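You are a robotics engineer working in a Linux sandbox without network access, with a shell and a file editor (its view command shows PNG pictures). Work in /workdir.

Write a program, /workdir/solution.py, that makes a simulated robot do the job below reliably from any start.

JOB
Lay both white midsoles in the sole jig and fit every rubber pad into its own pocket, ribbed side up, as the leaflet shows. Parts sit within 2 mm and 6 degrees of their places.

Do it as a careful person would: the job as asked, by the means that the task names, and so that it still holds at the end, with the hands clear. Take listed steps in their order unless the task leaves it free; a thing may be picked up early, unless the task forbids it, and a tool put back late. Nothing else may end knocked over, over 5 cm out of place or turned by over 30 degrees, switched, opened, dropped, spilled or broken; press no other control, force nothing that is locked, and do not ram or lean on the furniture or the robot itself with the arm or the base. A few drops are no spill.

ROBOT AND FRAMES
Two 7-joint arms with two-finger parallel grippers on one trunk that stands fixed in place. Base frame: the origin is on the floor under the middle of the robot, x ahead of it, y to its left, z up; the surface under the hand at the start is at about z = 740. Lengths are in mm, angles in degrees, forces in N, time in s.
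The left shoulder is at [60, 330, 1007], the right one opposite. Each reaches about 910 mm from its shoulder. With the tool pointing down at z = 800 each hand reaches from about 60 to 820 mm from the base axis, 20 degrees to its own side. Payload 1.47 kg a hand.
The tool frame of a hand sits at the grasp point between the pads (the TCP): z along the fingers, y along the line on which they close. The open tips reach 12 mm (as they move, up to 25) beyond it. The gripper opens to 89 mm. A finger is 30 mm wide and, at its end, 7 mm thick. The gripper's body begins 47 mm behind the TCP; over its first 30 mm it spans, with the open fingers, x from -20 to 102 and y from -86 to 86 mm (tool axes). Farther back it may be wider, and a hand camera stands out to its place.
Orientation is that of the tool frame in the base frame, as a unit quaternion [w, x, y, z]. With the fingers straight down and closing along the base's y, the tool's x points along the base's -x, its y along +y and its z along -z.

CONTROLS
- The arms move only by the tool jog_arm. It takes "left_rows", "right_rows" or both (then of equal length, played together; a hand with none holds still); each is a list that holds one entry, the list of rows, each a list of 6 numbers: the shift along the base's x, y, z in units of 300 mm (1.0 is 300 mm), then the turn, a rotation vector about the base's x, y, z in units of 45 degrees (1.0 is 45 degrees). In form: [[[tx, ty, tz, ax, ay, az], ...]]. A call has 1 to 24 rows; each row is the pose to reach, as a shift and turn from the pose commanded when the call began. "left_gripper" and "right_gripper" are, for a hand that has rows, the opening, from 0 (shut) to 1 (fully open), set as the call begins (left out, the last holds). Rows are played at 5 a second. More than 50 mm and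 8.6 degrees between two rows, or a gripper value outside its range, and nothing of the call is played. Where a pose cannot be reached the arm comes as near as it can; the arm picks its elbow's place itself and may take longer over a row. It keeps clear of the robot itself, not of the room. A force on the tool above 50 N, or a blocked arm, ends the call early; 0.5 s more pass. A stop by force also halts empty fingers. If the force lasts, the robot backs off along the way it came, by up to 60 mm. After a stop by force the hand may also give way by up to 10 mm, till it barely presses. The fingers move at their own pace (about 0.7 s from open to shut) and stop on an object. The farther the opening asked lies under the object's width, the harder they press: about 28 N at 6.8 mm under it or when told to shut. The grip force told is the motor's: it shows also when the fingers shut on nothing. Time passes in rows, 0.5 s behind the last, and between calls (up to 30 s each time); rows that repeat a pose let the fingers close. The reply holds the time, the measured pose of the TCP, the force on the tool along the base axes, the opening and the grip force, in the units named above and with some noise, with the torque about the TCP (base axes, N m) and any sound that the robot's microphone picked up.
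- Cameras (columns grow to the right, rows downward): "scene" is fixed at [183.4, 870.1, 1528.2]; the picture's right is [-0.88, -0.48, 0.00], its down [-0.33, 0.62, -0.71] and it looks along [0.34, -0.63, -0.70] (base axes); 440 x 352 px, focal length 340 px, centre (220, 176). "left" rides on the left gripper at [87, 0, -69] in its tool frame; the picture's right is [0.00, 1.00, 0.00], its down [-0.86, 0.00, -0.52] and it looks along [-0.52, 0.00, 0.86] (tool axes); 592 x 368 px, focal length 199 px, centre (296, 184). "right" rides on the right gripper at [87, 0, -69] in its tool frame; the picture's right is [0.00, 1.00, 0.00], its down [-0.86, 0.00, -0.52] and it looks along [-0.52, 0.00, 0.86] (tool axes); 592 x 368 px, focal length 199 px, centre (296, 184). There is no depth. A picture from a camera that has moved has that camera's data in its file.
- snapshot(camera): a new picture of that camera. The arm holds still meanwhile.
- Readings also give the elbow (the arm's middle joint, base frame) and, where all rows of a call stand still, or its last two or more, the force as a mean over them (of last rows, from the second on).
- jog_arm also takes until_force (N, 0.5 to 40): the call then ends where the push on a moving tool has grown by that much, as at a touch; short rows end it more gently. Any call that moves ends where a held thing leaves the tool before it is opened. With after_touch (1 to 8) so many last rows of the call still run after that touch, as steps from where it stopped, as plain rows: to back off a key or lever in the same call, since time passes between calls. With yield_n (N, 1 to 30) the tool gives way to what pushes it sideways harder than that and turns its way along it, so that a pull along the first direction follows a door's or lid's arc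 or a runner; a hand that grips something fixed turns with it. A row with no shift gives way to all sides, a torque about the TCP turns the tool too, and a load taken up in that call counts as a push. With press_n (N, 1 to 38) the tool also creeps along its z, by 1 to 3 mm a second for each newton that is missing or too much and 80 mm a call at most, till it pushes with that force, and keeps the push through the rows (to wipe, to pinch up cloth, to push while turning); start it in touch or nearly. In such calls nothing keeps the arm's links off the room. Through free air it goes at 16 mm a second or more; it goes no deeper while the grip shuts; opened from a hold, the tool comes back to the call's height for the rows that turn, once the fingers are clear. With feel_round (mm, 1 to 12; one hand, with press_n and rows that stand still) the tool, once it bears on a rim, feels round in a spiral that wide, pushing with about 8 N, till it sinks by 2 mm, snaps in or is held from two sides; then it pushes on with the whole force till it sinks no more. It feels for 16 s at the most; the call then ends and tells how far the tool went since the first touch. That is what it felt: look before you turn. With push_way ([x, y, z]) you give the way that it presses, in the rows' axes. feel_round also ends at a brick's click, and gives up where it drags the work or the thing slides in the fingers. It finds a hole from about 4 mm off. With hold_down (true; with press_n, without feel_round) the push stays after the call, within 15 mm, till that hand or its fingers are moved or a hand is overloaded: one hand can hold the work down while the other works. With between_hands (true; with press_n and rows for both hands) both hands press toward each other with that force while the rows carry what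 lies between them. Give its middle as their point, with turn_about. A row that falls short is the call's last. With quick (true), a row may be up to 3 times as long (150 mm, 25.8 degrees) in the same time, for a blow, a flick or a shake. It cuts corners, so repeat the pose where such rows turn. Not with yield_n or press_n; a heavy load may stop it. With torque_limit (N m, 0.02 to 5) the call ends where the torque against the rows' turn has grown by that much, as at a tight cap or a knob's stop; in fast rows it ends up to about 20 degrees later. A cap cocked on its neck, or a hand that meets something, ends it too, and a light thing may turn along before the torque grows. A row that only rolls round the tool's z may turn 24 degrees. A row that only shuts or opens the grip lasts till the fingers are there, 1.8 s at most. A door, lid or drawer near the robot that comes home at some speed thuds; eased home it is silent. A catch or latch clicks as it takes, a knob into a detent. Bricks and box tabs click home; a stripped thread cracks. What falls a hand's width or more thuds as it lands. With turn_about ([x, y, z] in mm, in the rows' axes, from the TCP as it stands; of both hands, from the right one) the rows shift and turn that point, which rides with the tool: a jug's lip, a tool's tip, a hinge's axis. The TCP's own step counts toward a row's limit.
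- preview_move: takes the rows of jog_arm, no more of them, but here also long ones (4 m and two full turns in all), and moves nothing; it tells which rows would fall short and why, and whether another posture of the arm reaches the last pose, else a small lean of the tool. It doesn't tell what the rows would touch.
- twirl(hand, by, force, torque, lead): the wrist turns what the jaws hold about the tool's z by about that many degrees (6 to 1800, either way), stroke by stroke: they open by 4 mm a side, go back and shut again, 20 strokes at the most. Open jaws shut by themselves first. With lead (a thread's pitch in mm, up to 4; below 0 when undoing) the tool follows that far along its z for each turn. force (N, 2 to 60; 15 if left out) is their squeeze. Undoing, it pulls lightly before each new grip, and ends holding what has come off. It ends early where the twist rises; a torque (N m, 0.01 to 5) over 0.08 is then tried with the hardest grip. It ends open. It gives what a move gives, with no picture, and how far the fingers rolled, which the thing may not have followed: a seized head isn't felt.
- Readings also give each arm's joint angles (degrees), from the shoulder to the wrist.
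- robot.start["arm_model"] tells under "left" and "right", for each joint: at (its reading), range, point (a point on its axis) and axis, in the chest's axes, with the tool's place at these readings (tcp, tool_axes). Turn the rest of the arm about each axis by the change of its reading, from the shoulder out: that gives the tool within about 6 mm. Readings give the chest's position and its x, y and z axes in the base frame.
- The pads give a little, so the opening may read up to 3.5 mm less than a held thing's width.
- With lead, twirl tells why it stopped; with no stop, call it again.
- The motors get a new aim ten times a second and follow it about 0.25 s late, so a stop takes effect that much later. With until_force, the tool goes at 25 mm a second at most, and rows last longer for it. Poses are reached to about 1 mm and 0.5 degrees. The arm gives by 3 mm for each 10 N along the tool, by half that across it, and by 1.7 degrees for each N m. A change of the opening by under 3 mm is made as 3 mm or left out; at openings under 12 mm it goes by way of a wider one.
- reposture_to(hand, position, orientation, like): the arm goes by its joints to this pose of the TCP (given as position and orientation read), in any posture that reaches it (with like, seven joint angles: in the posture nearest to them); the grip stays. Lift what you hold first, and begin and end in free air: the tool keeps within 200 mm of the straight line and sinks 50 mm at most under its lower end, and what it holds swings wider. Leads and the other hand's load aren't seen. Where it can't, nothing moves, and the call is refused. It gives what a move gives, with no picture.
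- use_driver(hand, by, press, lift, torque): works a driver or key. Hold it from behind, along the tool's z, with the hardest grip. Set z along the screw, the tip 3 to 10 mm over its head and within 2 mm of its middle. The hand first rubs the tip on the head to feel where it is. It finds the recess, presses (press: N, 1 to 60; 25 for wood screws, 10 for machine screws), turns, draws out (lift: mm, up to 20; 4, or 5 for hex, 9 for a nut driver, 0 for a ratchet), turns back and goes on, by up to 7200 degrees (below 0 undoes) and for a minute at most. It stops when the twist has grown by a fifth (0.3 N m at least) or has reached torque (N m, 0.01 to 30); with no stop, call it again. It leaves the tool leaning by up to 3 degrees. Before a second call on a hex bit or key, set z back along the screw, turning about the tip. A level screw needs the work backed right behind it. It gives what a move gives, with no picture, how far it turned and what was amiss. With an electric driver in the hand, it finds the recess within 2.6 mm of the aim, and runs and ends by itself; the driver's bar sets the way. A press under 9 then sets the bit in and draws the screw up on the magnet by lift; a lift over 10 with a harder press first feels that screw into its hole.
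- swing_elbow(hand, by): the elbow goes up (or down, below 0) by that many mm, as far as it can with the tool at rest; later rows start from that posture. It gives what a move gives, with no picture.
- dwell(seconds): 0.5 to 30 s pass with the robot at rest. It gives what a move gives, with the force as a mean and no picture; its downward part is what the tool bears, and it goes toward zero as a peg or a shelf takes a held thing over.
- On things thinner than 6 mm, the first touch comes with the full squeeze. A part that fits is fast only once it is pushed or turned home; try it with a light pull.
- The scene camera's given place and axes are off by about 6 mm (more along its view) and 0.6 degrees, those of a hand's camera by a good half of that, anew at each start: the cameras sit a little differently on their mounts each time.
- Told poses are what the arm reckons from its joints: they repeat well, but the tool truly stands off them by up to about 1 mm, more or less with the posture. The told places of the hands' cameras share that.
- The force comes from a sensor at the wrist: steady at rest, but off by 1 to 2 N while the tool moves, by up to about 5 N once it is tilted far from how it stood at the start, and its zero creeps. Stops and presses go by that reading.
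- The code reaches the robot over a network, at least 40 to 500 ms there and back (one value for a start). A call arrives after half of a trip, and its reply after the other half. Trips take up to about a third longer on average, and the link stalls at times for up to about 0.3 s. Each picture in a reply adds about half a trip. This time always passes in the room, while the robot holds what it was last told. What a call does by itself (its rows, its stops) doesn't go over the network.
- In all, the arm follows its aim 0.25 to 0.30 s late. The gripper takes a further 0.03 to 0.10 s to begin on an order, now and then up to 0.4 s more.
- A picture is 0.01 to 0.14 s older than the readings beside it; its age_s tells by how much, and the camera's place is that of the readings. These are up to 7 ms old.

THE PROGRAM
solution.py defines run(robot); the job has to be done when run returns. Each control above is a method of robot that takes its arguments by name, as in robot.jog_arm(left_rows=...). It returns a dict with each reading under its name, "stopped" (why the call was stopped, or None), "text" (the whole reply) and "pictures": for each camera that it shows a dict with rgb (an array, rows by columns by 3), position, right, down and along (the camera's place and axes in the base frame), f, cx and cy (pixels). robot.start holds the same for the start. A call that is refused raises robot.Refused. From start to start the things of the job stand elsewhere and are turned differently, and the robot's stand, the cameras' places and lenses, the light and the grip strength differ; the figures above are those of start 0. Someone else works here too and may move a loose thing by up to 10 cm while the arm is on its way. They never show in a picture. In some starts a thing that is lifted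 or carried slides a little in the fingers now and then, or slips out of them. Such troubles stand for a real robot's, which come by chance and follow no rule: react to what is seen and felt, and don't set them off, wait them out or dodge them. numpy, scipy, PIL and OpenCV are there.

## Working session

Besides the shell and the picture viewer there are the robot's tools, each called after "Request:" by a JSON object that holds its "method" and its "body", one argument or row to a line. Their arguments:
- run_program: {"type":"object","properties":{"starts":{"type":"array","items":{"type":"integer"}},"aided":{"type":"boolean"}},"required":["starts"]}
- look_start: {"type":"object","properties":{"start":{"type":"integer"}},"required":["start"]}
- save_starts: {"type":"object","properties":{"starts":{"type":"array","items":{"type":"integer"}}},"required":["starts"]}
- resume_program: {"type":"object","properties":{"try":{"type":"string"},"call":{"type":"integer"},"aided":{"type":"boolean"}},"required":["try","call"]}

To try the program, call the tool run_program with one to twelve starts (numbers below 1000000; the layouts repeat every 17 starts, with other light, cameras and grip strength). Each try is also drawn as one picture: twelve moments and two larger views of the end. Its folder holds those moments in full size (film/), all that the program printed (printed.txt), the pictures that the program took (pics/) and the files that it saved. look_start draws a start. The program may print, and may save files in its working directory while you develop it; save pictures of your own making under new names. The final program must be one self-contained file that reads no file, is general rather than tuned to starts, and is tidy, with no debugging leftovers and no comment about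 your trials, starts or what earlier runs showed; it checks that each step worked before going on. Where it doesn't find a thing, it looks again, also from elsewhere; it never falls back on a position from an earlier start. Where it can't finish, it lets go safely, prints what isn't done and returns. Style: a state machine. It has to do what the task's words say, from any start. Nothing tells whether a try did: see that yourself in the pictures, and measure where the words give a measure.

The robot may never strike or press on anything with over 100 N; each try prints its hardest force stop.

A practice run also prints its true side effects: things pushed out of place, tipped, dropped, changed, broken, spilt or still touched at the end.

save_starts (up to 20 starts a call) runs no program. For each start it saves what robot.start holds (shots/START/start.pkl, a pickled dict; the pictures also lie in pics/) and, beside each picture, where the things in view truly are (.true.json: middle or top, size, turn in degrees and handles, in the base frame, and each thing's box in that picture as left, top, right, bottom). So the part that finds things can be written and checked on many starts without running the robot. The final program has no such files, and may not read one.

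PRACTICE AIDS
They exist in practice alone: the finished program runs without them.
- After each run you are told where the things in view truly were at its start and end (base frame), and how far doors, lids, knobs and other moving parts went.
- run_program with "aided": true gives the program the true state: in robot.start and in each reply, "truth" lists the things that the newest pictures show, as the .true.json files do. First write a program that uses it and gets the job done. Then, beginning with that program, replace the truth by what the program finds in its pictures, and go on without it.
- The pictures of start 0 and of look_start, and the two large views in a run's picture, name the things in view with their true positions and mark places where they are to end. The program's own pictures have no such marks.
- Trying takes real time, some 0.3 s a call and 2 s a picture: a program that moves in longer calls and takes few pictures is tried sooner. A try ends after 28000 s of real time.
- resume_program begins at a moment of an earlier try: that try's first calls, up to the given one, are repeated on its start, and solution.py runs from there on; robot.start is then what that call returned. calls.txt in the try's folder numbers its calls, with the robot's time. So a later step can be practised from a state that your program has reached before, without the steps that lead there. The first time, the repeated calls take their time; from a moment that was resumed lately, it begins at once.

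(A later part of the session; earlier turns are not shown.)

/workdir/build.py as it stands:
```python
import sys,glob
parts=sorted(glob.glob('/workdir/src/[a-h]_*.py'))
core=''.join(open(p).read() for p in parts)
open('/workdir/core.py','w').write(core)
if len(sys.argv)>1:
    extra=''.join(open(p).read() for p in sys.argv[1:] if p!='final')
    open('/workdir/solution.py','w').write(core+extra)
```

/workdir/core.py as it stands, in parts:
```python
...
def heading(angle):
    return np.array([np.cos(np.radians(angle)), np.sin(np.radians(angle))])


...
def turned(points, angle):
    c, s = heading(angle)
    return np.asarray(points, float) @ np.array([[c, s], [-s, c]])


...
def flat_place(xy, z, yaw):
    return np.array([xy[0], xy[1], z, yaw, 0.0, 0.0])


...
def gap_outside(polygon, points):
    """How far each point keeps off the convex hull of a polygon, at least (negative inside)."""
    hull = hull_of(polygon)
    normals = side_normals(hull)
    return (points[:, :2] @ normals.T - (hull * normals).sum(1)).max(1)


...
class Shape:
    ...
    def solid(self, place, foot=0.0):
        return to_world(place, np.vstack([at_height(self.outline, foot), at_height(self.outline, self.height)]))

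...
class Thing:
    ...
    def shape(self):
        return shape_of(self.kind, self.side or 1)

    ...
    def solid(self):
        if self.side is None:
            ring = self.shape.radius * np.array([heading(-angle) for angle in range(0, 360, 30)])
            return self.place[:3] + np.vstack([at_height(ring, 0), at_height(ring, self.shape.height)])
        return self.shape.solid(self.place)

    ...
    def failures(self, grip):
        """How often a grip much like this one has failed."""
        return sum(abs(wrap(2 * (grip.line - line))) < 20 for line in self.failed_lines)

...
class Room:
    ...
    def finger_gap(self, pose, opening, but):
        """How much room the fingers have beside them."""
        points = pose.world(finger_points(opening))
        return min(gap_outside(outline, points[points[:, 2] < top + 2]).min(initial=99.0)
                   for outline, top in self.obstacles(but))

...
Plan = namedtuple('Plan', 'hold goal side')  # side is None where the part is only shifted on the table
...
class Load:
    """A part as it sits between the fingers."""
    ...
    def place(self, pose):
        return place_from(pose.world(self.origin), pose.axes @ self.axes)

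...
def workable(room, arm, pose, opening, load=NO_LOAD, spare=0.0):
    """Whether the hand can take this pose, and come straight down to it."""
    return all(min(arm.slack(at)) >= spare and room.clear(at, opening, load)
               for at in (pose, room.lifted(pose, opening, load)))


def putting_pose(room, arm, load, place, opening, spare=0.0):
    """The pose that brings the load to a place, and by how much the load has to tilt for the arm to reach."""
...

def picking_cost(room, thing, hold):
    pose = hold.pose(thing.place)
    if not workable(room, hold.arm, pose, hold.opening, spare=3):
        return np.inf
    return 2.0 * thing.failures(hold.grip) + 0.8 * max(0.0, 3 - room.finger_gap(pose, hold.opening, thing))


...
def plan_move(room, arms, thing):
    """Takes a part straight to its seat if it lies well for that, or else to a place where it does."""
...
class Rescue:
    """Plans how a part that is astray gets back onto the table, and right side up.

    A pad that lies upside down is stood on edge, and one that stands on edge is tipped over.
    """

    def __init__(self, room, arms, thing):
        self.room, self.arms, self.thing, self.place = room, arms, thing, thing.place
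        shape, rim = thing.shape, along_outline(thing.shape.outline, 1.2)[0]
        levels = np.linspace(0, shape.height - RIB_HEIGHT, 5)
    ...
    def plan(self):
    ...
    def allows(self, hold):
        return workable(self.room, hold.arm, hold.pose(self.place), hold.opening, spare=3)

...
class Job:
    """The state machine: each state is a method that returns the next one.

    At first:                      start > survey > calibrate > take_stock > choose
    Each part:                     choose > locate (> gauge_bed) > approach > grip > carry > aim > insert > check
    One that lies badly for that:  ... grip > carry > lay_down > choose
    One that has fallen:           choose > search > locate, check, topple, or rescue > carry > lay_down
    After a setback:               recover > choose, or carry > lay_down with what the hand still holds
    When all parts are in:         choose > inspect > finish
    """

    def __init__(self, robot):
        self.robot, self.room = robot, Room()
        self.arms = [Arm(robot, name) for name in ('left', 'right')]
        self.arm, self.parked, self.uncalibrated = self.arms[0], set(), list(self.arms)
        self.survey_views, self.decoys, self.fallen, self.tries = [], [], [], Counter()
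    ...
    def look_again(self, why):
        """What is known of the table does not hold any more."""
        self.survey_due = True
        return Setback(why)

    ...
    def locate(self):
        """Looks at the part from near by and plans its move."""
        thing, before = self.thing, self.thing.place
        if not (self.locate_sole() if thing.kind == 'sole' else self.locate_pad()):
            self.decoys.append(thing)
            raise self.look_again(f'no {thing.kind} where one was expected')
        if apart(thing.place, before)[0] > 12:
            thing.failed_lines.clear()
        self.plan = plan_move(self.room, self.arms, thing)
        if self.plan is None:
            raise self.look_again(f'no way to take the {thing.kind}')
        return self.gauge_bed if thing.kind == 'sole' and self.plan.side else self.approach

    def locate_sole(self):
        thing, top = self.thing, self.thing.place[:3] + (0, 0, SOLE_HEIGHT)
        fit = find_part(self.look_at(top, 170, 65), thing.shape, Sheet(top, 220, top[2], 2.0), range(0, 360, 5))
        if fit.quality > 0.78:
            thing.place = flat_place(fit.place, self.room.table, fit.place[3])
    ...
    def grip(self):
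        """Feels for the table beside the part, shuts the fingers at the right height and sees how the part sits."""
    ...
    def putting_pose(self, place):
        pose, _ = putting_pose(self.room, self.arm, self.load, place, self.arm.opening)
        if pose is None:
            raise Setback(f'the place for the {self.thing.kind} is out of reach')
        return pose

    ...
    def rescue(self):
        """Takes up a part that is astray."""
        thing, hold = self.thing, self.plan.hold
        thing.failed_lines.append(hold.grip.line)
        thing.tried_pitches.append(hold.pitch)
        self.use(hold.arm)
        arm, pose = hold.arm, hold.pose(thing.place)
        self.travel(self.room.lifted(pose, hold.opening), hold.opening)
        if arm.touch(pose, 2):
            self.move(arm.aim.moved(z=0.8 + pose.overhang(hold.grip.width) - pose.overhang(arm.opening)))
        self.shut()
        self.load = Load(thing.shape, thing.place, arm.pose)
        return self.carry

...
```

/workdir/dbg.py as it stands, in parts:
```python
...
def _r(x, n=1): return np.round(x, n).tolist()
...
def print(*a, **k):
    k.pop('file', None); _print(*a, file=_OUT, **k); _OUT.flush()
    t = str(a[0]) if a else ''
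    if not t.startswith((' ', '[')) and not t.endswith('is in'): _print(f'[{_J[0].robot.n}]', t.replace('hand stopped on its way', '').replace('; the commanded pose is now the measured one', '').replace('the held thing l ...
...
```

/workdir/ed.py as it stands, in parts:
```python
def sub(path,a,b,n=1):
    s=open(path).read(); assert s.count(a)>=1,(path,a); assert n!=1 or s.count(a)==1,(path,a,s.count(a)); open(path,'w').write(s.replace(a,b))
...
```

```bash
cd /workdir && cat t10.py; cat t54.py | head -40; cat dbg.py; cat ed.py; ls runs | tail -30
```

```text
# offline planner check on the true layouts
from core import *
import json,pickle,sys,time,glob
np.set_printoptions(linewidth=200,suppress=True,precision=0)
class Fake: pass
def layout(s):
    seen={}
    for c in ['scene','left','right']:
        for t in json.load(open(f'shots/{s}/pics/000_{c}.true.json'))['things']: seen[(t['name'],tuple(t['centre']))]=t
    for d in glob.glob(f'runs/01[01]_start{s}'):
        for t in pickle.load(open(d+'/log.pkl','rb'))['things']:
            if t['name']=='leaflet': seen[(t['name'],tuple(t['centre']))]=t
    return list(seen.values())
def sim(s,rng,jitter=0,verbose=True):
    r=Fake(); r.start=pickle.load(open(f'shots/{s}/start.pkl','rb')); arms=[Arm(r,n) for n in('left','right')]
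    T=layout(s); room=Room(); j=[t for t in T if t['name']=='sole jig'][0]; room.jig=room.middle=flat_place(j['centre'],740,j['yaw'])
    lf=[t for t in T if t['name']=='leaflet' and abs(t['centre'][1]-j['centre'][1])<200]
    room.leaflet=shifted(flat_place(lf[0]['centre'],740,lf[0]['yaw']),(0,-96.5),0) if lf else flat_place(room.jig[:2]+(185,0),740,-90)
    for k in ORDER:
        L=[t for t in T if t['name'].split()[0]==('midsole' if k=='sole' else k) and t['name']!='heel lift']
        sides=rng.permutation([1,-1])
        for t,sd in zip(L,sides): room.loose.append(Thing(k,flat_place(t['centre'],740,t['yaw']+(rng.uniform(-180,180) if jitter and k!='sole' else 0)),1 if k in ALIKE else int(sd)))
    out=[]
    if jitter>=100:
        for th in room.loose:
            sheet,bare=room.bare_table(th)
            for _ in range(30):
                p=th.place.copy(); p[:2]+=rng.uniform(30,100)*heading(rng.uniform(0,360)); pts=th.shape.solid(p)
                ob=[o for o,_ in room.obstacles(th)]+[room.leaflet_solid()[:,:2]]
                pts=np.vstack([pts[:,:2],(pts[:,:2]+p[:2])/2])
                if min(gap_outside(o,pts).min() for o in ob)>8 and pts[:,0].min()>200 and pts[:,0].max()<970 and pts[:,1].min()>room.jig[1]-440: th.place=p; break
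    for th in list(room.loose):
        for n in range(3):
            c=th.place[:3]+(0,0,10); sg=min((room.sight(a,c,120,20) for a in arms),key=lambda x:x[1])
            p=plan_move(room,arms,th)
            if p is None: out.append(f'{th.kind}@{th.place[:2]} NOPLAN'); break
            h=p.hold; a=h.arm; g=h.pose(th.place); ld=Load(h.shape,th.place,g); put,tilt=putting_pose(room,a,ld,p.goal,h.opening)
            msg=''
            if sg[0] is None: msg+=' NOSIGHT'
            a.aim=a.unwound(upright((480,470*a.side,950),0))
            if room.route(a,room.lifted(g,h.opening),h.opening) is None: msg+=' NOROUTE1'
            a.aim=g
            if put is None or room.route(a,room.lifted(put,h.opening,ld.points),h.opening,ld.points) is None: msg+=' NOROUTE2'
            fg=room.finger_gap(g,h.opening,th)
            if msg or (verbose and (h.pitch or tilt or fg<3)): out.append(f"{th.kind}{th.place[:2]}{a.name[0]} p{h.pitch} t{tilt} l{int(h.grip.line)}"+(f' gap{fg:.0f}' if fg<3 else '')+(f'->{p.goal[:2]}' if p.side is None else '')+msg)
            elif verbose and p.side is None: out.append(f'{th.kind}->{p.goal[:2]}')
            th.place=p.goal
            if p.side is not None:
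                room.loose.remove(th); room.fitted.add((th.kind,p.side))
                if th.kind=='sole': room.soles[p.side]=p.goal
                break
        else: out.append(th.kind+' LOOP')
    return room,out
if __name__=='__main__':
    for s in range(17):
        t0=time.time(); room,out=sim(s,np.random.default_rng(s+int(sys.argv[1])),int(sys.argv[1]),len(sys.argv)<3); print(s,room.jig[[0,1,3]],len(room.fitted),round(time.time()-t0),'; '.join(out))
# moved pads: which have no plan?
from t10 import *
import core
def mk(s,rng):
    r=Fake(); r.start=pickle.load(open(f'shots/{s}/start.pkl','rb')); arms=[Arm(r,n) for n in('left','right')]
    T=layout(s); room=Room(); j=[t for t in T if t['name']=='sole jig'][0]; room.jig=room.middle=flat_place(j['centre'],740,j['yaw'])
    lf=[t for t in T if t['name']=='leaflet' and abs(t['centre'][1]-j['centre'][1])<200]
    room.leaflet=shifted(flat_place(lf[0]['centre'],740,lf[0]['yaw']),(0,-96.5),0) if lf else flat_place(room.jig[:2]+(185,0),740,-90)
    for k in PADS:
        L=[t for t in T if t['name'].split()[0]==k and t['name']!='heel lift']
        for t,sd in zip(L,rng.permutation([1,-1])): room.loose.append(Thing(k,flat_place(t['centre'],740,t['yaw']),1 if k in ALIKE else int(sd)))
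    room.soles={sd:room.seat('sole',sd) for sd in SIDES}; room.fitted={('sole',1),('sole',-1)}
    return room,arms
if __name__=='__main__':
    rng=np.random.default_rng(int(sys.argv[1])); bad=[]; n=0
    for s in range(17):
        room,arms=mk(s,rng); allp=list(room.loose)
        for th in allp:
            home=th.place.copy(); room.loose=[t for t in allp if ORDER.index(t.kind)>=ORDER.index(th.kind)]
            ob=[o for o,_ in room.obstacles(th)]+[room.leaflet_solid()[:,:2]]
            for rep in range(3):
                for _ in range(40):
                    p=home.copy(); p[:2]+=rng.uniform(50,100)*heading(rng.uniform(0,360)); p[3]+=rng.uniform(-15,15); pts=th.shape.solid(p)
                    if min(gap_outside(o,pts).min() for o in ob)>8 and pts[:,0].min()>200 and pts[:,0].max()<970 and pts[:,1].min()>room.jig[1]-440: break
                else: continue
                n+=1; th.place=p
                if p[0]<730 and p[0]>330: continue
                sg=min((room.sight(a,p[:3]+(0,0,10),120,20) for a in arms),key=lambda x:x[1])[0]
                pl=plan_move(room,arms,th)
                if pl is None or sg is None:
                    bad.append((s,th.kind,th.side,p)); print(s,th.kind,p[[0,1,3]],'gap %.0f'%gap_outside(ob[-1],pts).min(),'dist %.0f'%min(np.linalg.norm(p[:2]-a.shoulder[:2]) for a in arms),'NOSIGHT' if sg is None else '','NOPLAN' if pl is None else '',flush=True)
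            th.place=home
    print(len(bad),'of',n); pickle.dump(bad,open(f'bad{sys.argv[1]}.pkl','wb'))


# ---- development harness
import pickle, sys, time, traceback
_LOG = []
_fit_edges = fit_edges
def _r(x, n=1): return np.round(x, n).tolist()
def fit_edges(views, edges, start, *a, **k):
    f = _fit_edges(views, edges, start, *a, **k)
    who = sys._getframe(1).f_code.co_name
    if who in ('fit_beds', 'refit_sole', 'fit_held', 'shows_seated', 'approach'):
        print('     fit', who, 'q', round(f.quality, 2), 'n', f.count, 'mis', round(f.misfit, 2), 'd', _r(f.place - np.array(start)))
        _LOG.append(dict(kind='fit', who=who, state=_J[0].state, part=_J[0].thing and _J[0].thing.kind, fit=tuple(f), start=np.array(start), shot=_J[0].shots - 1))
    return f
_SEEN = set(); _J = [None]; _HOOK = []
class Spy:
    def __init__(s, robot): s.r = robot; s.start = robot.start; s.last = robot.start; s.Refused = robot.Refused; s.n = 0
    def __getattr__(s, name):
        def call(**k):
            j = _J[0]
            if _HOOK and name == 'jog_arm':
                r = _HOOK[0](s, j, k)
                if r: return r
            r = getattr(s.r, name)(**k); s.n += 1
            if name == 'snapshot':
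                j.shots += 1; a = j.arm
                if j.shots == 1: print('     keys', list(r))
                if j.state in ('grip', 'aim', 'check', 'recover') and j.thing and r.get('truth'):
                    at = j.load.place(a.pose) if j.load else j.thing.place
                    ts = [t for t in r['truth'] if j.thing.kind in t['name'] and 'jig' not in t['name']]
                    if ts:
                        t = min(ts, key=lambda t: np.linalg.norm(np.array(t['centre']) - at[:3]))
                        print('     truth', t['name'], 'off', _r(np.array(t['centre']) - at[:3] - (0, 0, j.thing.shape.height / 2)), 'tilt', t['tilt'], 'z', t['foot_top_z'])
                _LOG.append(dict(kind='shot', state=j.state, hand=k['camera'], pic=r['pictures'][k['camera']], mount=a.mount, call=s.n, told=(a.pose.world(a.eye), a.lens @ a.pose.axes.T), truth=r.get('truth'),
                                 reply={q: v for q, v in a.reply.items() if q not in ('pictures', 'truth', 'text', 'arm_model')},
                                 thing=j.thing and (j.thing.kind, j.thing.side, j.thing.place.copy()), load=j.load and j.load.place(a.pose),
                                 jig=j.room.jig, soles=dict(j.room.soles), fitted=set(j.room.fitted), side=j.plan and j.plan.side, table=j.room.table,
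                                 loose=[(t.kind, t.side, t.place.copy(), t is j.thing) for t in j.room.loose], leaflet=j.room.leaflet, lookalikes=[(t.kind, t.place.copy()) for t in j.room.lookalikes]))
            else:
                s.last = r
                if r['stopped'] and 'until_force' not in k: print('     STOP', name, r['stopped'])
                if name == 'jog_arm' and 'out of reach' in r['text']: print('     NOTE', [x for x in r['text'].split('\n') if 'out of reach' in x], r[j.arm.name + '_joint angles'])
                if 'until_force' in k:
                    import re
                    key = re.sub(r'[-0-9.]+', '#', str(r['stopped']))
                    if key not in _SEEN or max([abs(float(x)) for x in re.findall(r'([0-9.]+) N', str(r['stopped']))] + [0]) > 20: _SEEN.add(key); print('     STOPTEXT', s.n, r['stopped'])
                    h = j.arm.name; print('     touch', _r(r[h + '_position'], 2), 'f', _r(r[h + '_wrist_force']), 'w', r[h + '_gripper_width'], '' if r['stopped'] else 'NONE')
                if name != 'jog_arm': print('     ', name, r[j.arm.name + '_joint angles'], r['t'])
            return r
        return call
def _wrap_state(name):
    f = getattr(Job, name)
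    def g(self):
        self.state = name
        extra = ''
        if name in ('approach', 'rescue'):
            h = self.plan.hold; extra = f'{self.thing.kind} {self.thing.side} at {_r(self.thing.place)} {h.arm.name} line {h.grip.line:.0f} w {h.grip.width:.1f} flip {h.flip} pitch {h.pitch} depth {h.depth:.1f} -> {self.plan.side} {_r(self.plan.goal)}'
        if name == 'insert':
            seat = self.room.seat(self.thing.kind, self.plan.side); p, t = putting_pose(self.room, self.arm, self.load, seat, self.arm.opening)
            extra = f'want {p and _r(p.xyz, 2)} tilt {t} w {self.arm.opening}'
        if name == 'choose' and self.tries.get('said') != self.tries['surveys', None]:
            self.tries['said'] = self.tries['surveys', None]
            extra = f'table {self.room.table:.2f} jig {self.room.jig is not None and _r(self.room.jig[:4])} leaflet {self.room.leaflet is not None and _r(self.room.leaflet[:4])} ' + str([(t.kind, round(float(t.score), 1), _r(t.place[:2], 0)) for t in self.room.loose])
        print(f'[{self.robot.n} t={self.robot.last["t"]:.0f}] {name} {extra}')
        return f(self)
    g.__name__ = name
    setattr(Job, name, g)
for _n in 'start survey calibrate take_stock choose locate gauge_bed search approach grip carry lay_down aim insert check recover inspect finish rescue topple'.split():
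    if hasattr(Job, _n): _wrap_state(_n)
def _wrap_find(C):
    f = C.find
    def g(self):
        t0 = time.time(); ok = f(self); t = self.thing; m = t.shape.middle(t.place)
        ts = [x for l in _LOG[-8:] if l['kind'] == 'shot' and l['state'] == 'search' for x in l['truth'] or [] if t.kind in x['name'] and 'jig' not in x['name']][::-1]
        tr = min(ts, key=lambda x: round(np.linalg.norm(np.array(x['centre']) - m) / 10)) if ts else None
        print(f"found {t.kind} {ok} astray {t.astray} at {_r(m, 0)} tilt {tilt_of(t.place):.0f} in {time.time() - t0:.0f}s; truth", tr and (_r(np.array(tr['centre']) - m, 0), tr['tilt']))
        return ok
    C.find = g
_wrap_find(PadFinder); _wrap_find(SoleFinder)
_print = print
_OUT = None
def print(*a, **k):
    k.pop('file', None); _print(*a, file=_OUT, **k); _OUT.flush()
    t = str(a[0]) if a else ''
    if not t.startswith((' ', '[')) and not t.endswith('is in'): _print(f'[{_J[0].robot.n}]', t.replace('hand stopped on its way', '').replace('; the commanded pose is now the measured one', '').replace('the held thing left the tool', 'SLIP'), **k)
def _make(spy): return Job(spy)
def run(robot):
    global _OUT; _OUT = open('full.txt', 'w')
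    j = _make(Spy(robot)); j.shots = 0; _J[0] = j
    try: j.run()
    except Exception: print(traceback.format_exc())
    pickle.dump(_LOG, open('log.pkl', 'wb'))
def sub(path,a,b,n=1):
    s=open(path).read(); assert s.count(a)>=1,(path,a); assert n!=1 or s.count(a)==1,(path,a,s.count(a)); open(path,'w').write(s.replace(a,b))
A,B,C,D,E,F,G=['src/'+n+'.py' for n in 'a_model b_vision c_arm d_room e_find f_plan g_job'.split()]
032_start35
032_start36
032_start37
033_start100
033_start101
033_start102
033_start103
033_start104
033_start105
034_start105
035_start106
035_start107
035_start108
035_start109
035_start110
035_start111
035_start112
035_start113
035_start114
035_start115
035_start116
036_start2006
036_start2007
036_start2008
036_start2009
036_start2010
036_start2011
036_start2012
036_start2013
036_start2014
```

```bash
cd /workdir && python - <<'E'
from ed import *
sub(F,'''def picking_cost(room, thing, hold):
    pose = hold.pose(thing.place)
    if not workable(room, hold.arm, pose, hold.opening, spare=3):
        return np.inf
    return 2.0 * thing.failures(hold.grip) + 0.8 * max(0.0, 3 - room.finger_gap(pose, hold.opening, thing))
''','''def finger_room(room, thing, hold):
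    """How far the fingers, open or shut, stay from the things around a part."""
    pose = hold.pose(thing.place)
    return min(room.finger_gap(pose, opening, thing) for opening in (hold.opening, hold.grip.width))


def picking_cost(room, thing, hold):
    if not workable(room, hold.arm, hold.pose(thing.place), hold.opening, spare=3):
        return np.inf
    return 2.0 * thing.failures(hold.grip) + 0.8 * max(0.0, 3 - finger_room(room, thing, hold))
''')
sub(G,'''        self.plan = plan_move(self.room, self.arms, thing)
        if self.plan is None:
            raise self.look_again(f'no way to take the {thing.kind}')
        return''','''        self.plan = plan_move(self.room, self.arms, thing)
        if self.plan is None or finger_room(self.room, thing, self.plan.hold) < 0.5:
            way_out = Rescue(self.room, self.arms, thing).plan()
            if way_out:
                self.plan = way_out
                return self.rescue
        if self.plan is None:
            raise self.look_again(f'no way to take the {thing.kind}')
        return''')
sub(G,'''    One that has fallen:           choose > search > locate, check, topple, or rescue > carry > lay_down
''','''    One that is hemmed in:         choose > locate > rescue > carry > lay_down > choose
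    One that has fallen:           choose > search > locate, check, topple, or rescue > carry > lay_down
''')
sub(G,'"""Takes up a part that is astray."""','"""Takes up a part that is astray or hemmed in."""')
sub(F,'"""Plans how a part that is astray gets back onto the table, and right side up.','"""Plans how a part that is astray or hemmed in gets onto a free place of the table, and right side up.')
E
python build.py; sed -i 's/fg=room.finger_gap(g,h.opening,th)/fg=finger_room(room,th,h)/' t10.py; timeout 560 python t10.py 0 2>&1 | cut -c1-260; nproc; grep -h "approach" runs/03[0-5]_*/full.txt | wc -l
```

```text
0 [590. 160. -90.] 14 9 heel[743. 335.]l p-15 t0 l90->[720. 340.]; outer[ 778. -110.]r p-10 t0 l0->[640. -60.]; inner[ 855. -191.]r p-40 t0 l-103->[640. -60.]; flex->[ 580. -120.]
1 [590.  10. -90.] 14 6 outer[755. -11.]l p-30 t0 l-103->[ 700. -150.]; toe[ 889. -348.]r p-35 t0 l18->[ 540. -170.]
2 [590. 110. -90.] 14 6 outer[ 757. -161.]r p-8 t0 l-103; toe[ 893. -174.]r p-45 t0 l-103->[620. -90.]; flex->[ 500. -210.]
3 [590. 160. -90.] 14 7 inner[812. -92.]r p20 t0 l6->[660. -20.]; toe->[ 580. -140.]; flex->[640. -60.]; flex[785. 516.]l p-10 t0 l103->[740. 480.]
4 [590. -40. -90.] 14 12 heel[822. 382.]l p-15 t0 l90->[560. 140.]; heel[ 770. -425.]r p-8 t0 l90; inner[793. 248.]l p10 t0 l-103->[560. 140.]; toe->[520. 200.]
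5 [590. -40. -90.] 14 8 heel[ 873. -390.]r p-30 t0 l174->[ 480. -220.]; outer[ 819. -301.]r p15 t0 l0->[ 740. -300.]
6 [ 627.  130. -174.] 14 6 heel[ 796. -215.]r p10 t0 l90->[640. -50.]; inner->[ 500. -210.]; toe[ 678. -182.]r p-8 t0 l103; flex->[ 560. -150.]; flex[850. 396.]l p30 t0 l-103->[740. 390.]
7 [590.  10. -90.] 14 8 outer[829. 296.]l p25 t0 l-103->[520. 190.]; outer[ 809. -257.]r p-10 t0 l103->[ 560. -150.]
8 [640.  60. -90.] 14 11 outer[ 772. -147.]r p10 t0 l103->[ 600. -100.]; inner[ 786. -211.]r p-10 t0 l103->[ 580. -120.]; inner[831. 408.]l p-40 t0 l-103->[740. 400.]; toe->[500. 280.]; toe[500. 280.]r p-16 t0 l-103; toe->[ 540. -180.]; flex[ 659. -199.]r p8 t
9 [590. -40. -90.] 14 7 heel[ 920. -377.]r p-45 t0 l168->[ 740. -380.]; outer[449. 308.]l p0 t1.5 l-103; outer[ 801. -308.]r p-10 t0 l103->[ 500. -200.]
10 [590.  60. -90.] 14 11 arch[798. 444.]l p15 t0 l90->[460. 240.]; outer[ 802. -205.]r p15 t0 l174->[ 600. -100.]; toe->[ 400. -280.]; flex[778. 335.]l p-10 t0 l103->[740. 340.]
11 [590. -40. -90.] 14 10 inner[ 901. -300.]r p-50 t0 l6->[ 740. -300.]; inner[803. 237.]l p10 t0 l162->[740. 300.]; toe->[440. 260.]; flex->[560. 140.]
12 [590.  10. -90.] 14 11 outer[ 864. -382.]r p-25 t0 l103->[ 560. -150.]; toe->[480. 230.]; flex->[ 500. -210.]
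13 [640.  10. -90.] 14 17 heel[ 847. -368.]r p-20 t0 l90->[ 540. -170.]; inner[ 903. -229.]r p-45 t0 l60->[ 540. -170.]; inner[891. 371.]l p-35 t0 l132->[520. 190.]; toe->[440. 290.]; toe[440. 290.]r p-8 t0 l-103; toe->[ 520. -230.]; toe[ 520. -230.]l p-8 t0 l
14 [590.  60. -90.] 14 11 arch[878. 301.]l p-35 t0 l90->[460. 240.]; flex->[ 480. -220.]; flex[872. 370.]l p-35 t0 l-103->[460. 240.]
15 [590.  60. -90.] 14 5 heel[ 805. -278.]r p15 t0 l90->[ 740. -280.]; outer->[ 400. -280.]
16 [590.  60. -90.] 14 6 toe[810. 387.]l p15 t0 l103->[740. 380.]; toe[ 843. -177.]r p35 t0 l150->[ 740. -200.]; flex->[ 460. -240.]
2
804
```

```bash
cd /workdir && timeout 560 python t10.py 0 2>&1 | grep -o "[a-z]*\[[^;]*gap-\?[0-9]*" | head -20; echo ---; timeout 250 python t58.py 1 2>&1 | tail -12
```

```text
---
8 flex [696. 187.] gap 0.4 rescue w 72 pitch 0 depth 9.2 flaw 0.1 2
2 arch [450. 120.] gap -0.3 rescue w 45 pitch 0 depth 9.2 flaw 0.5 3
13 arch [501.   2.] gap -1.6 rescue w 45 pitch 0 depth 9.2 flaw 0.7 4
30
```

```bash
cd /workdir && cat > hem.py <<'E'


# ---- development only: lays pads against the jig's side first
_RNG = np.random.default_rng(int(time.time())); _HEM = Counter(); _locate = Job.locate
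def _hem(self):
    nxt = _locate(self); th, room = self.thing, self.room
    if th.kind == 'sole' or _HEM[th.kind] or nxt == self.rescue or th.place[0] > 720: return nxt
    R = Rescue(room, self.arms, th); g0 = th.shape.grips[0]
    line = th.place[3] + g0.line + 90
    holds = sorted([(c, h) for c, h in R.holds(line + np.arange(-18, 19, 6), 0) if R.allows(h)], key=lambda o: o[0])
    for c, h in holds[:8]:
        for _ in range(40):
            J = room.jig; side = _RNG.choice([0, 180, 270]); d = heading(J[3] + side); half = 115 if side != 270 else 125
            goal = flat_place((0, 0), room.table, J[3] + side + 90 - h.grip.line + 180 * _RNG.integers(2))
            ext = -(turned(th.shape.outline, goal[3]) @ d).min()
            goal[:2] = J[:2] + d * (half + ext + 2.0) + heading(J[3] + side + 90) * _RNG.uniform(-80, 80)
            ld = Load(th.shape, th.place, h.pose(th.place)); p, t = putting_pose(room, h.arm, ld, goal, h.opening, spare=5)
            others = [gap_outside(o.solid[:, :2], th.shape.solid(goal)[:, :2]).min() for o in room.loose if o is not th]
            if p is not None and t == 0 and room.finger_gap(p, h.opening + 4, th) > 1 and min(others, default=99) > 25:
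                _HEM[th.kind] += 1; self.plan = Plan(h, goal, None); print(f'HEM {th.kind} {_r(goal[:4], 0)}')
                return self.rescue
    return nxt
_hem.__name__ = 'locate'; Job.locate = _hem
_Rescue_plan = Rescue.plan
def _plan(self):
    p = _Rescue_plan(self)
    if not self.thing.astray: print(f'way out for {self.thing.kind}', p and (round(p.hold.grip.width), p.hold.pitch, round(p.hold.depth, 1)))
    return p
Rescue.plan = _plan
E
python build.py dbg.py hem.py && python -c "import solution"
```

```text
(no output)
```

Request:
{"method": "run_program", "body": {
  "starts": [117,118,119],
  "aided": true
}}

```text
start 117: the program ran to its end; ended at 1310 s after 556 calls; force stops 0; side effects: none; picture: runs/037_start117/film.png
truly, at the start (base frame, mm): sole jig middle [590.0, 60.0, 753.0], turned -90.0 degrees; midsole middle [557.0, 248.0, 749.0], turned -95.0 degrees; heel pad middle [648.0, 354.0, 745.0], turned 38.0 degrees; arch plate middle [342.0, 341.0, 745.0], turned 69.0 degrees; inner ball pad middle [599.0, -240.0, 745.0], turned -62.0 degrees; outer ball pad middle [665.0, 456.0, 745.0], turned 64.0 degrees; flex pad middle [649.0, -315.0, 745.0], turned 14.0 degrees; toe pad middle [514.0, 357.0, 745.0], turned 40.0 degrees; midsole middle [598.0, -136.0, 749.0], turned -82.0 degrees; heel pad middle [805.0, -278.0, 745.0], turned -45.0 degrees; arch plate middle [503.0, -228.0, 745.0], turned -75.0 degrees; inner ball pad middle [720.0, 392.0, 745.0], turned -152.0 degrees; outer ball pad middle [459.0, -326.0, 745.0], turned 24.0 degrees; flex pad middle [540.0, 438.0, 745.0], turned 91.0 degrees; toe pad middle [358.0, -15.0, 745.0], turned -8.0 degrees; leaflet middle [840.0, 104.0, 873.0], turned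 -94.0 degrees
truly, at the end (base frame, mm): sole jig middle [590.0, 60.0, 753.0], turned -90.0 degrees; midsole middle [593.0, 114.0, 761.0], turned -90.0 degrees; heel pad middle [517.0, 116.0, 770.0], turned -90.0 degrees; arch plate middle [574.0, 120.0, 770.0], turned -90.0 degrees; inner ball pad middle [631.0, 97.0, 770.0], turned -90.0 degrees; outer ball pad middle [622.0, 133.0, 770.0], turned -91.0 degrees; flex pad middle [654.0, 115.0, 770.0], turned -90.0 degrees; toe pad middle [678.0, 114.0, 770.0], turned -90.0 degrees; midsole middle [593.0, 4.0, 761.0], turned -89.0 degrees; heel pad middle [517.0, 2.0, 770.0], turned -89.0 degrees; arch plate middle [574.0, -1.0, 770.0], turned -89.0 degrees; inner ball pad middle [630.0, 23.0, 770.0], turned -89.0 degrees; outer ball pad middle [622.0, -15.0, 770.0], turned -88.0 degrees; flex pad middle [654.0, 5.0, 770.0], turned -89.0 degrees; toe pad middle [677.0, 6.0, 770.0], turned -89.0 degrees; leaflet middle [840.0, 104.0, 873.0], turned -94.0 degrees
[91] HEM arch [521.0, -80.0, 740.0, 174.0]
[163] HEM heel [441.0, 104.0, 740.0, 450.0]
[245] HEM outer [515.0, 193.0, 740.0, 722.0]
[336] HEM inner [445.0, 106.0, 740.0, 634.0]
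[387] HEM toe [562.0, -73.0, 740.0, 374.0]
[460] HEM flex [638.0, 187.0, 740.0, 740.0]
[467] carry: the left  (stopped in row 6 (left hand): SLIP)
[476] found flex True astray False at [562.0, 387.0, 745.0] tilt 0 in 3s; truth
[522] found flex True astray False at [521.0, -194.0, 745.0] tilt 0 in 3s; truth
[556] All parts are in their places.

start 118: the program ran to its end; ended at 1323 s after 586 calls; force stops 0; side effects: none; picture: runs/037_start118/film.png
truly, at the start (base frame, mm): sole jig middle [590.0, 60.0, 753.0], turned -90.0 degrees; midsole middle [580.0, 253.0, 749.0], turned -92.0 degrees; heel pad middle [588.0, 436.0, 745.0], turned 133.0 degrees; arch plate middle [481.0, 372.0, 745.0], turned 122.0 degrees; inner ball pad middle [682.0, -243.0, 745.0], turned 102.0 degrees; outer ball pad middle [439.0, 268.0, 745.0], turned 82.0 degrees; flex pad middle [500.0, -269.0, 745.0], turned 41.0 degrees; toe pad middle [810.0, 387.0, 745.0], turned 11.0 degrees; midsole middle [616.0, -120.0, 749.0], turned -94.0 degrees; heel pad middle [387.0, -153.0, 745.0], turned 69.0 degrees; arch plate middle [392.0, -221.0, 745.0], turned -115.0 degrees; inner ball pad middle [709.0, 389.0, 745.0], turned 86.0 degrees; outer ball pad middle [756.0, -270.0, 745.0], turned 23.0 degrees; flex pad middle [379.0, 484.0, 745.0], turned -146.0 degrees; toe pad middle [843.0, -177.0, 745.0], turned 172.0 degrees
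truly, at the end (base frame, mm): sole jig middle [498.0, 46.0, 753.0], turned -90.0 degrees; midsole middle [501.0, 100.0, 761.0], turned -90.0 degrees; heel pad middle [425.0, 101.0, 770.0], turned -90.0 degrees; arch plate middle [482.0, 105.0, 770.0], turned -90.0 degrees; inner ball pad middle [539.0, 82.0, 770.0], turned -90.0 degrees; outer ball pad middle [530.0, 119.0, 770.0], turned -90.0 degrees; flex pad middle [562.0, 100.0, 770.0], turned -90.0 degrees; toe pad middle [585.0, 99.0, 770.0], turned -90.0 degrees; midsole middle [502.0, -10.0, 761.0], turned -89.0 degrees; heel pad middle [425.0, -12.0, 770.0], turned -89.0 degrees; arch plate middle [482.0, -15.0, 770.0], turned -89.0 degrees; inner ball pad middle [539.0, 9.0, 770.0], turned -89.0 degrees; outer ball pad middle [531.0, -29.0, 770.0], turned -88.0 degrees; flex pad middle [563.0, -9.0, 770.0], turned -89.0 degrees; toe pad middle [585.0, -8.0, 770.0], turned -88.0 degrees
[65] aim: the jig is no longer where it was
[139] HEM arch [494.0, 185.0, 740.0, 354.0]
[210] HEM heel [430.0, -94.0, 740.0, 180.0]
[283] HEM outer [354.0, 90.0, 740.0, 454.0]
[342] aim: the outer has slid in the fingers
[371] HEM inner [422.0, 181.0, 740.0, 544.0]
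[505] HEM flex [460.0, 173.0, 740.0, 340.0]
[517] way out for flex
[586] All parts are in their places.

start 119: the program ran to its end; ended at 1500 s after 613 calls; force stops 0; side effects: none; picture: runs/037_start119/film.png
truly, at the start (base frame, mm): sole jig middle [590.0, 160.0, 753.0], turned -90.0 degrees; midsole middle [596.0, 399.0, 749.0], turned -91.0 degrees; heel pad middle [743.0, 335.0, 745.0], turned 177.0 degrees; arch plate middle [451.0, 467.0, 745.0], turned -98.0 degrees; inner ball pad middle [855.0, -191.0, 745.0], turned -113.0 degrees; outer ball pad middle [522.0, 590.0, 745.0], turned 97.0 degrees; flex pad middle [681.0, -231.0, 745.0], turned 11.0 degrees; toe pad middle [536.0, 523.0, 745.0], turned -37.0 degrees; midsole middle [615.0, -32.0, 749.0], turned -97.0 degrees; heel pad middle [706.0, -142.0, 745.0], turned -112.0 degrees; arch plate middle [457.0, -59.0, 745.0], turned -91.0 degrees; inner ball pad middle [750.0, 405.0, 745.0], turned 122.0 degrees; outer ball pad middle [778.0, -110.0, 745.0], turned 101.0 degrees; flex pad middle [322.0, 522.0, 745.0], turned 160.0 degrees; toe pad middle [485.0, -160.0, 745.0], turned 137.0 degrees
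truly, at the end (base frame, mm): sole jig middle [590.0, 160.0, 753.0], turned -90.0 degrees; midsole middle [593.0, 214.0, 761.0], turned -91.0 degrees; heel pad middle [517.0, 217.0, 770.0], turned -91.0 degrees; arch plate middle [573.0, 220.0, 770.0], turned -90.0 degrees; inner ball pad middle [631.0, 196.0, 770.0], turned -91.0 degrees; outer ball pad middle [621.0, 233.0, 770.0], turned -91.0 degrees; flex pad middle [653.0, 214.0, 770.0], turned -90.0 degrees; toe pad middle [677.0, 213.0, 770.0], turned -90.0 degrees; midsole middle [593.0, 106.0, 761.0], turned -90.0 degrees; heel pad middle [518.0, 105.0, 770.0], turned -90.0 degrees; arch plate middle [574.0, 101.0, 770.0], turned -91.0 degrees; inner ball pad middle [631.0, 123.0, 770.0], turned -90.0 degrees; outer ball pad middle [622.0, 86.0, 770.0], turned -90.0 degrees; flex pad middle [654.0, 105.0, 770.0], turned -90.0 degrees; toe pad middle [677.0, 106.0, 770.0], turned -90.0 degrees
[94] HEM arch [587.0, 300.0, 740.0, 354.0]
[158] HEM heel [521.0, 21.0, 740.0, 180.0]
[239] HEM outer [446.0, 206.0, 740.0, 454.0]
[335] HEM inner [445.0, 208.0, 740.0, 634.0]
[404] HEM toe [663.0, 28.0, 740.0, 346.0]
[482] HEM flex [561.0, 32.0, 740.0, 160.0]
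[529] insert: the grip on the flex has changed
[537] found flex True astray True at [653.0, 214.0, 771.0] tilt 6 in 3s; truth
[556] carry: the left  (stopped in row 7 (left hand): SLIP)
[565] found flex True astray True at [552.0, 230.0, 780.0] tilt 1 in 3s; truth
[584] found flex True astray False at [561.0, 340.0, 745.0] tilt 0 in 3s; truth
[613] All parts are in their places.
```

```bash
cd /workdir && python build.py final && awk 'length>120' solution.py | wc -l && python -m pyflakes solution.py 2>&1 | head; grep -n -i "truth\|pickle\|open(\|debug\|trial\|start [0-9]" solution.py | head; cp solution.py bak/final_038.py; sed -n 1,262p solution.py | cut -c1-130
```

```text
0
python3.13: No module named pyflakes
"""Lays both midsoles in the sole jig and fits the twelve rubber pads, in the leaflet's order.

Lengths are in mm, angles in degrees. The place of a thing is [x, y, z of its foot, yaw, tilt about x, tilt about y].
"""
from collections import Counter, namedtuple
from copy import copy
from functools import lru_cache
from itertools import product

import cv2
import numpy as np
from scipy.ndimage import gaussian_filter1d
from scipy.optimize import least_squares
from scipy.spatial.distance import cdist
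from scipy.spatial.transform import Rotation

# ---------------------------------------------------------------- the parts

# Seen from above with the toe toward +y; side -1 is the mirror image. Polygons run clockwise.
SOLE = [(4.7, 104.8), (14.7, 102.9), (23.3, 97.4), (30.4, 90.1), (35.3, 81.2), (38.1, 71.4), (39.3, 61.2),
        (39.8, 51.0), (38.8, 40.9), (36.4, 31.0), (32.3, 21.7), (26.7, 13.1), (22.5, 3.8), (20.3, -6.2),
        (18.9, -16.3), (19.3, -26.5), (21.7, -36.4), (23.9, -46.3), (24.9, -56.5), (25.7, -66.7), (25.2, -76.9),
        (22.0, -86.6), (16.6, -95.2), (8.8, -101.8), (-0.9, -104.9), (-10.8, -102.6), (-18.9, -96.4),
        (-24.7, -88.0), (-28.1, -78.4), (-29.3, -68.3), (-29.4, -58.1), (-29.6, -47.9), (-29.7, -37.6),
        (-29.9, -27.4), (-30.3, -17.2), (-31.9, -7.2), (-33.9, 2.8), (-36.4, 12.7), (-38.9, 22.6), (-39.8, 32.8),
        (-39.8, 43.0), (-39.4, 53.2), (-36.8, 63.0), (-32.6, 72.4), (-27.5, 81.2), (-21.1, 89.2), (-13.3, 95.7),
        (-4.9, 101.6)]
POCKETS = {
    'arch': [(-16.12, -41.43), (-22.16, 3.51), (10.72, 3.5), (4.66, -41.37)],
    'heel': [(-9.89, -98.91), (-20.07, -89.35), (-23.66, -71.84), (-22.62, -52.44), (19.23, -52.45),
             (20.18, -71.82), (16.63, -89.36), (6.47, -99.02)],
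    'outer': [(-31.05, 11.21), (-34.96, 26.84), (-35.16, 39.15), (-3.29, 46.93), (-3.25, 18.14)],
    'inner': [(0.88, 19.21), (0.8, 48.11), (34.72, 56.49), (34.05, 41.78), (29.35, 26.34)],
    'toe': [(-29.48, 66.64), (-23.24, 79.29), (-15.99, 87.81), (2.92, 100.08), (8.8, 99.92), (16.58, 96.49),
            (26.33, 87.93), (29.67, 81.21)],
    'flex': [(-35.05, 43.19), (-34.84, 53.26), (-32.25, 61.83), (31.49, 77.7), (34.55, 60.54)]}
GROOVE_AT = {'arch': -2.15, 'heel': -58.45, 'outer': 38.4, 'inner': 46.95, 'toe': 93.15, 'flex': 69.85}
GROOVE_PITCH = 6.0
# Colour as a share of the table's.
COLOURS = {'arch': (0.25, 0.39, 0.71), 'heel': (0.21, 0.21, 0.21), 'outer': (0.52, 0.525, 0.545),
           'inner': (0.97, 0.49, 0.21), 'toe': (0.72, 0.25, 0.23), 'flex': (0.23, 0.52, 0.51)}
PLATE_COLOUR, SOLE_COLOUR, POCKET_COLOUR = (0.50, 0.56, 0.63), (1.14, 1.09, 1.03), (0.77, 0.69, 0.54)
# The grip (x, y, line of closing) with which the fingers have room at the part's seat.
SEAT_GRIPS = {'sole': (-4.0, -17.0, 0), 'arch': (-5.7, -19.0, 90), 'heel': (-1.7, -75.7, 90),
              'outer': (-18.3, 29.0, 103.9), 'inner': (16.8, 37.7, 103.9), 'toe': (4.0, 86.5, 103.9),
              'flex': (-0.3, 60.5, 103.9)}
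ORDER = ('sole', 'arch', 'heel', 'outer', 'inner', 'toe', 'flex')
JIG_SIZE, JIG_HEIGHT, JIG_BED, PIN_HEIGHT, PIN_RADIUS = (230.0, 250.0), 12.0, (-54.24, 1.62), 14.0, 4.0
PINS = [(-23.1, 97.75), (-78.0, 93.6), (-10.1, 46.9), (-98.3, 41.3), (-77.8, -96.25), (-33.6, -96.25)]
SOLE_HEIGHT, POCKET_DEPTH, PAD_HEIGHT, RIB_HEIGHT, PAD_PLAY, PAD_CORNER = 18.0, 5.0, 10.0, 1.2, 0.55, 1.8
LEAFLET_WIDTH, LEAFLET_DEPTH, LEAFLET_HEIGHT, LEAFLET_LEAN = 420.0, 193.0, 265.0, 63.0
LEAFLET_PATCHES = [[(-92, 35), (-65, 131), (43, 113), (18, 15)], [(79, 15), (79, 120), (174, 120), (174, 15)],
                   [(-190, 168), (-175, 231), (-102, 220), (-119, 156)]]
RED, BLUE, GREY = np.array([1.0, 0, 0]), np.array([0, 0, 1.0]), np.full(3, 1 / 3)
SIDES, ALIKE = (1, -1), ('arch', 'heel')


def heading(angle):
    return np.array([np.cos(np.radians(angle)), np.sin(np.radians(angle))])


def bearing(vector):
    return np.degrees(np.arctan2(vector[1], vector[0]))


def wrap(angle):
    return (angle + 180) % 360 - 180


def turned(points, angle):
    c, s = heading(angle)
    return np.asarray(points, float) @ np.array([[c, s], [-s, c]])


def at_height(points, z):
    return np.column_stack([points, np.broadcast_to(z, len(points))])


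def rotation(vector):
    return cv2.Rodrigues(np.radians(np.array(vector, float)))[0]


def attitude(place):
    return rotation((0, 0, place[3])) @ rotation((place[4], place[5], 0))


def to_world(place, points):
    return np.asarray(points, float) @ attitude(place).T + place[:3]


def place_from(origin, axes):
    *_, z, w = Rotation.from_matrix(axes).as_quat()
    yaw = wrap(2 * bearing((w, z)))
    return np.r_[origin, yaw, Rotation.from_matrix(rotation((0, 0, -yaw)) @ axes).as_rotvec(degrees=True)[:2]]


def flat_place(xy, z, yaw):
    return np.array([xy[0], xy[1], z, yaw, 0.0, 0.0])


def shifted(place, xy, z):
    """The level place at xy and z in the frame of another."""
    return flat_place(place[:2] + turned(xy, place[3]), place[2] + z, place[3])


def tilt_of(place):
    return float(np.linalg.norm(place[4:]))


def apart(place, other):
    """The level distance and the turn between two places."""
    return np.linalg.norm(place[:2] - other[:2]), abs(wrap(place[3] - other[3]))


def box(half_x, half_y):
    return np.array([(-half_x, -half_y), (-half_x, half_y), (half_x, half_y), (half_x, -half_y)], float)


def mirrored(polygon, side):
    return (np.array(polygon, float) * (side, 1))[::side]


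def side_normals(polygon):
    along = np.roll(polygon, -1, 0) - polygon
    return along[:, ::-1] * (-1, 1) / np.linalg.norm(along, axis=1)[:, None]


def grown(polygon, by):
    after = side_normals(polygon)
    before = np.roll(after, 1, 0)
    return polygon + by * (before + after) / (1 + (before * after).sum(1))[:, None]


def rounded(polygon, radius):
    after = side_normals(polygon)
    points = []
    for centre, first, last in zip(grown(polygon, -radius), np.roll(after, 1, 0), after):
        sweep = wrap(bearing(last) - bearing(first))
        steps = np.linspace(0, sweep, 2 + int(abs(sweep) / 25))
        points += [centre + radius * heading(bearing(first) + step) for step in steps]
    return np.array(points)


def along_outline(polygon, spacing, corner_gap=0.0):
    """Evenly spaced points on a polygon, and their outward normals."""
    ends = np.r_[0, np.cumsum(np.linalg.norm(np.roll(polygon, -1, 0) - polygon, axis=1))]
    way = np.arange(spacing / 2, ends[-1], spacing)
    edge = np.searchsorted(ends, way) - 1
    keep = np.minimum(way - ends[edge], ends[edge + 1] - way) >= corner_gap
    closed = np.vstack([polygon, polygon[:1]])
    points = np.column_stack([np.interp(way, ends, closed[:, k]) for k in (0, 1)])
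    return points[keep], side_normals(polygon)[edge[keep]]


def depth_inside(polygon, points):
    """How far each point lies inside the polygon (negative outside)."""
    contour = np.asarray(polygon, np.float32)
    return np.array([cv2.pointPolygonTest(contour, (float(x), float(y)), True) for x, y in points])


def hull_of(points):
    return cv2.convexHull(np.asarray(points, np.float32), clockwise=True)[:, 0].astype(float)


def gap_outside(polygon, points):
    """How far each point keeps off the convex hull of a polygon, at least (negative inside)."""
    hull = hull_of(polygon)
    normals = side_normals(hull)
    return (points[:, :2] @ normals.T - (hull * normals).sum(1)).max(1)


# An edge to be looked for in a picture. look: 'rise' or 'fall' of brightness along the normals, or a 'light' or
# 'dark' line. Where a wall faces the camera, the edge shows at the height `foot`.
Edge = namedtuple('Edge', 'points normals z foot channel look')
Grip = namedtuple('Grip', 'point line width skew')


class Shape:
    """One kind of part, in its own frame: what it looks like and how it is held."""

    def __init__(self, kind, side):
        self.kind, self.side = kind, side
        self.seat = np.zeros(2)
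        {'jig': self._jig, 'sole': self._sole}.get(kind, self._pad)()
        self.radius = np.linalg.norm(self.outline, axis=1).max()

    def _jig(self):
        self.outline, self.height = box(JIG_SIZE[0] / 2, JIG_SIZE[1] / 2), JIG_HEIGHT
        self.rim = Edge(*along_outline(self.outline, 3, 5), JIG_HEIGHT, 0, RED, 'rise')
        self.pins = [pin + box(PIN_RADIUS, PIN_RADIUS) for side in SIDES for pin in mirrored(PINS, side)]
        self.beds = {side: mirrored(np.add(SOLE, JIG_BED), side) for side in SIDES}
        self.lines = {side: Edge(*along_outline(bed, 2.5), JIG_HEIGHT, JIG_HEIGHT, RED, 'light')
                      for side, bed in self.beds.items()}
        self.edges = [self.rim, *self.lines.values()]
        self.shades = [(self.outline, -0.5)]
        self.shades += [(grown(bed, by), by / 1.8) for bed in self.beds.values() for by in (0.9, -0.9)]

    def _sole(self):
        self.outline, self.height = mirrored(SOLE, self.side), SOLE_HEIGHT
        self.seat = np.multiply(JIG_BED, (self.side, 1))
        self.pockets = {kind: mirrored(pocket, self.side) for kind, pocket in POCKETS.items()}
        self.rim = Edge(*along_outline(self.outline, 2.5), SOLE_HEIGHT, SOLE_HEIGHT, BLUE, 'fall')
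        self.lips = {kind: Edge(*along_outline(pocket, 2, 1.5), SOLE_HEIGHT, SOLE_HEIGHT, BLUE, 'rise')
                     for kind, pocket in self.pockets.items()}
        self.edges = [self.rim, *self.lips.values()]
        self.shades = [(self.outline, 0.4), *((pocket, -0.2) for pocket in self.pockets.values())]
        self.grips = [self._seat_grip(np.zeros(2))]

    def _pad(self):
        pocket = mirrored(POCKETS[self.kind], self.side)
        self.seat = (pocket.min(0) + pocket.max(0)) / 2
        self.outline, self.height = rounded(grown(pocket - self.seat, -PAD_PLAY), PAD_CORNER), PAD_HEIGHT
        colour = np.array(COLOURS[self.kind])
        dim, self.vivid = np.eye(3)[[colour.argmin(), colour.argmax()]] if np.ptp(colour) > 0.1 else (1.5 * GREY, GREY)
        self.against_table = dim - 0.5 * self.vivid
        rows = (GROOVE_AT[self.kind] - self.seat[1]) % GROOVE_PITCH + GROOVE_PITCH * np.arange(-5, 5)
        points = np.array(list(product(np.arange(-36.0, 36.0), rows)))
        between_ribs = np.minimum(*[depth_inside(self.outline, points + (0, dy)) for dy in (-2, 2)]) > 1.3
        grooves = points[between_ribs]
        shoulder = PAD_HEIGHT - RIB_HEIGHT
        self.rim = Edge(*along_outline(self.outline, 0.8), shoulder, 0, self.against_table, 'rise')
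        middle = PAD_HEIGHT - RIB_HEIGHT / 2
        self.ribs = Edge(grooves, np.tile([0.0, 1.0], (len(grooves), 1)), middle, middle, self.vivid, 'dark')
        self.edges = [self.rim]  # the ribs do not show to a camera that looks along them at a slant
        self.shades = [(point + box(0.5, 0.9), -1.0) for point in grooves]
        self.grips = [self._seat_grip(self.seat)]
        self.grips += [grip for grip in map(self._free_grip, range(0, 180, 6)) if grip.skew < 27]

    def _seat_grip(self, origin):
        x, y, line = SEAT_GRIPS[self.kind]
        point, line = np.array([x * self.side, y]) - origin, line * self.side
        local = turned(along_outline(self.outline, 0.5)[0] - point, -line)
        across = local[np.abs(local[:, 1]) < 15, 0]
        return Grip(point + heading(line) * (across.min() + across.max()) / 2, line, np.ptp(across), 0.0)

    def _free_grip(self, line):
        """The grip along this line; skew is how far the spots that the jaws meet are from facing each other."""
        across, along = turned(along_outline(self.outline, 0.5)[0], -line).T
        spots = along[across < across.min() + 0.8], along[across > across.max() - 0.8]
        begin, end = max(spot.min() for spot in spots), min(spot.max() for spot in spots)
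        point = turned([(across.min() + across.max()) / 2, (begin + end) / 2], line)
        return Grip(point, line, np.ptp(across), max(0.0, bearing((np.ptp(across), begin - end))))

    def footprint(self, place):
        return place[:2] + turned(self.outline, place[3])

    def solid(self, place, foot=0.0):
        return to_world(place, np.vstack([at_height(self.outline, foot), at_height(self.outline, self.height)]))

    def middle(self, place):
        return to_world(place, (0, 0, self.height / 2))

    def place_around(self, middle, axes):
        return place_from(middle - axes[:, 2] * self.height / 2, axes)


@lru_cache(maxsize=None)
def shape_of(kind, side=1):
    return Shape(kind, side)


# ---------------------------------------------------------------- seeing
```

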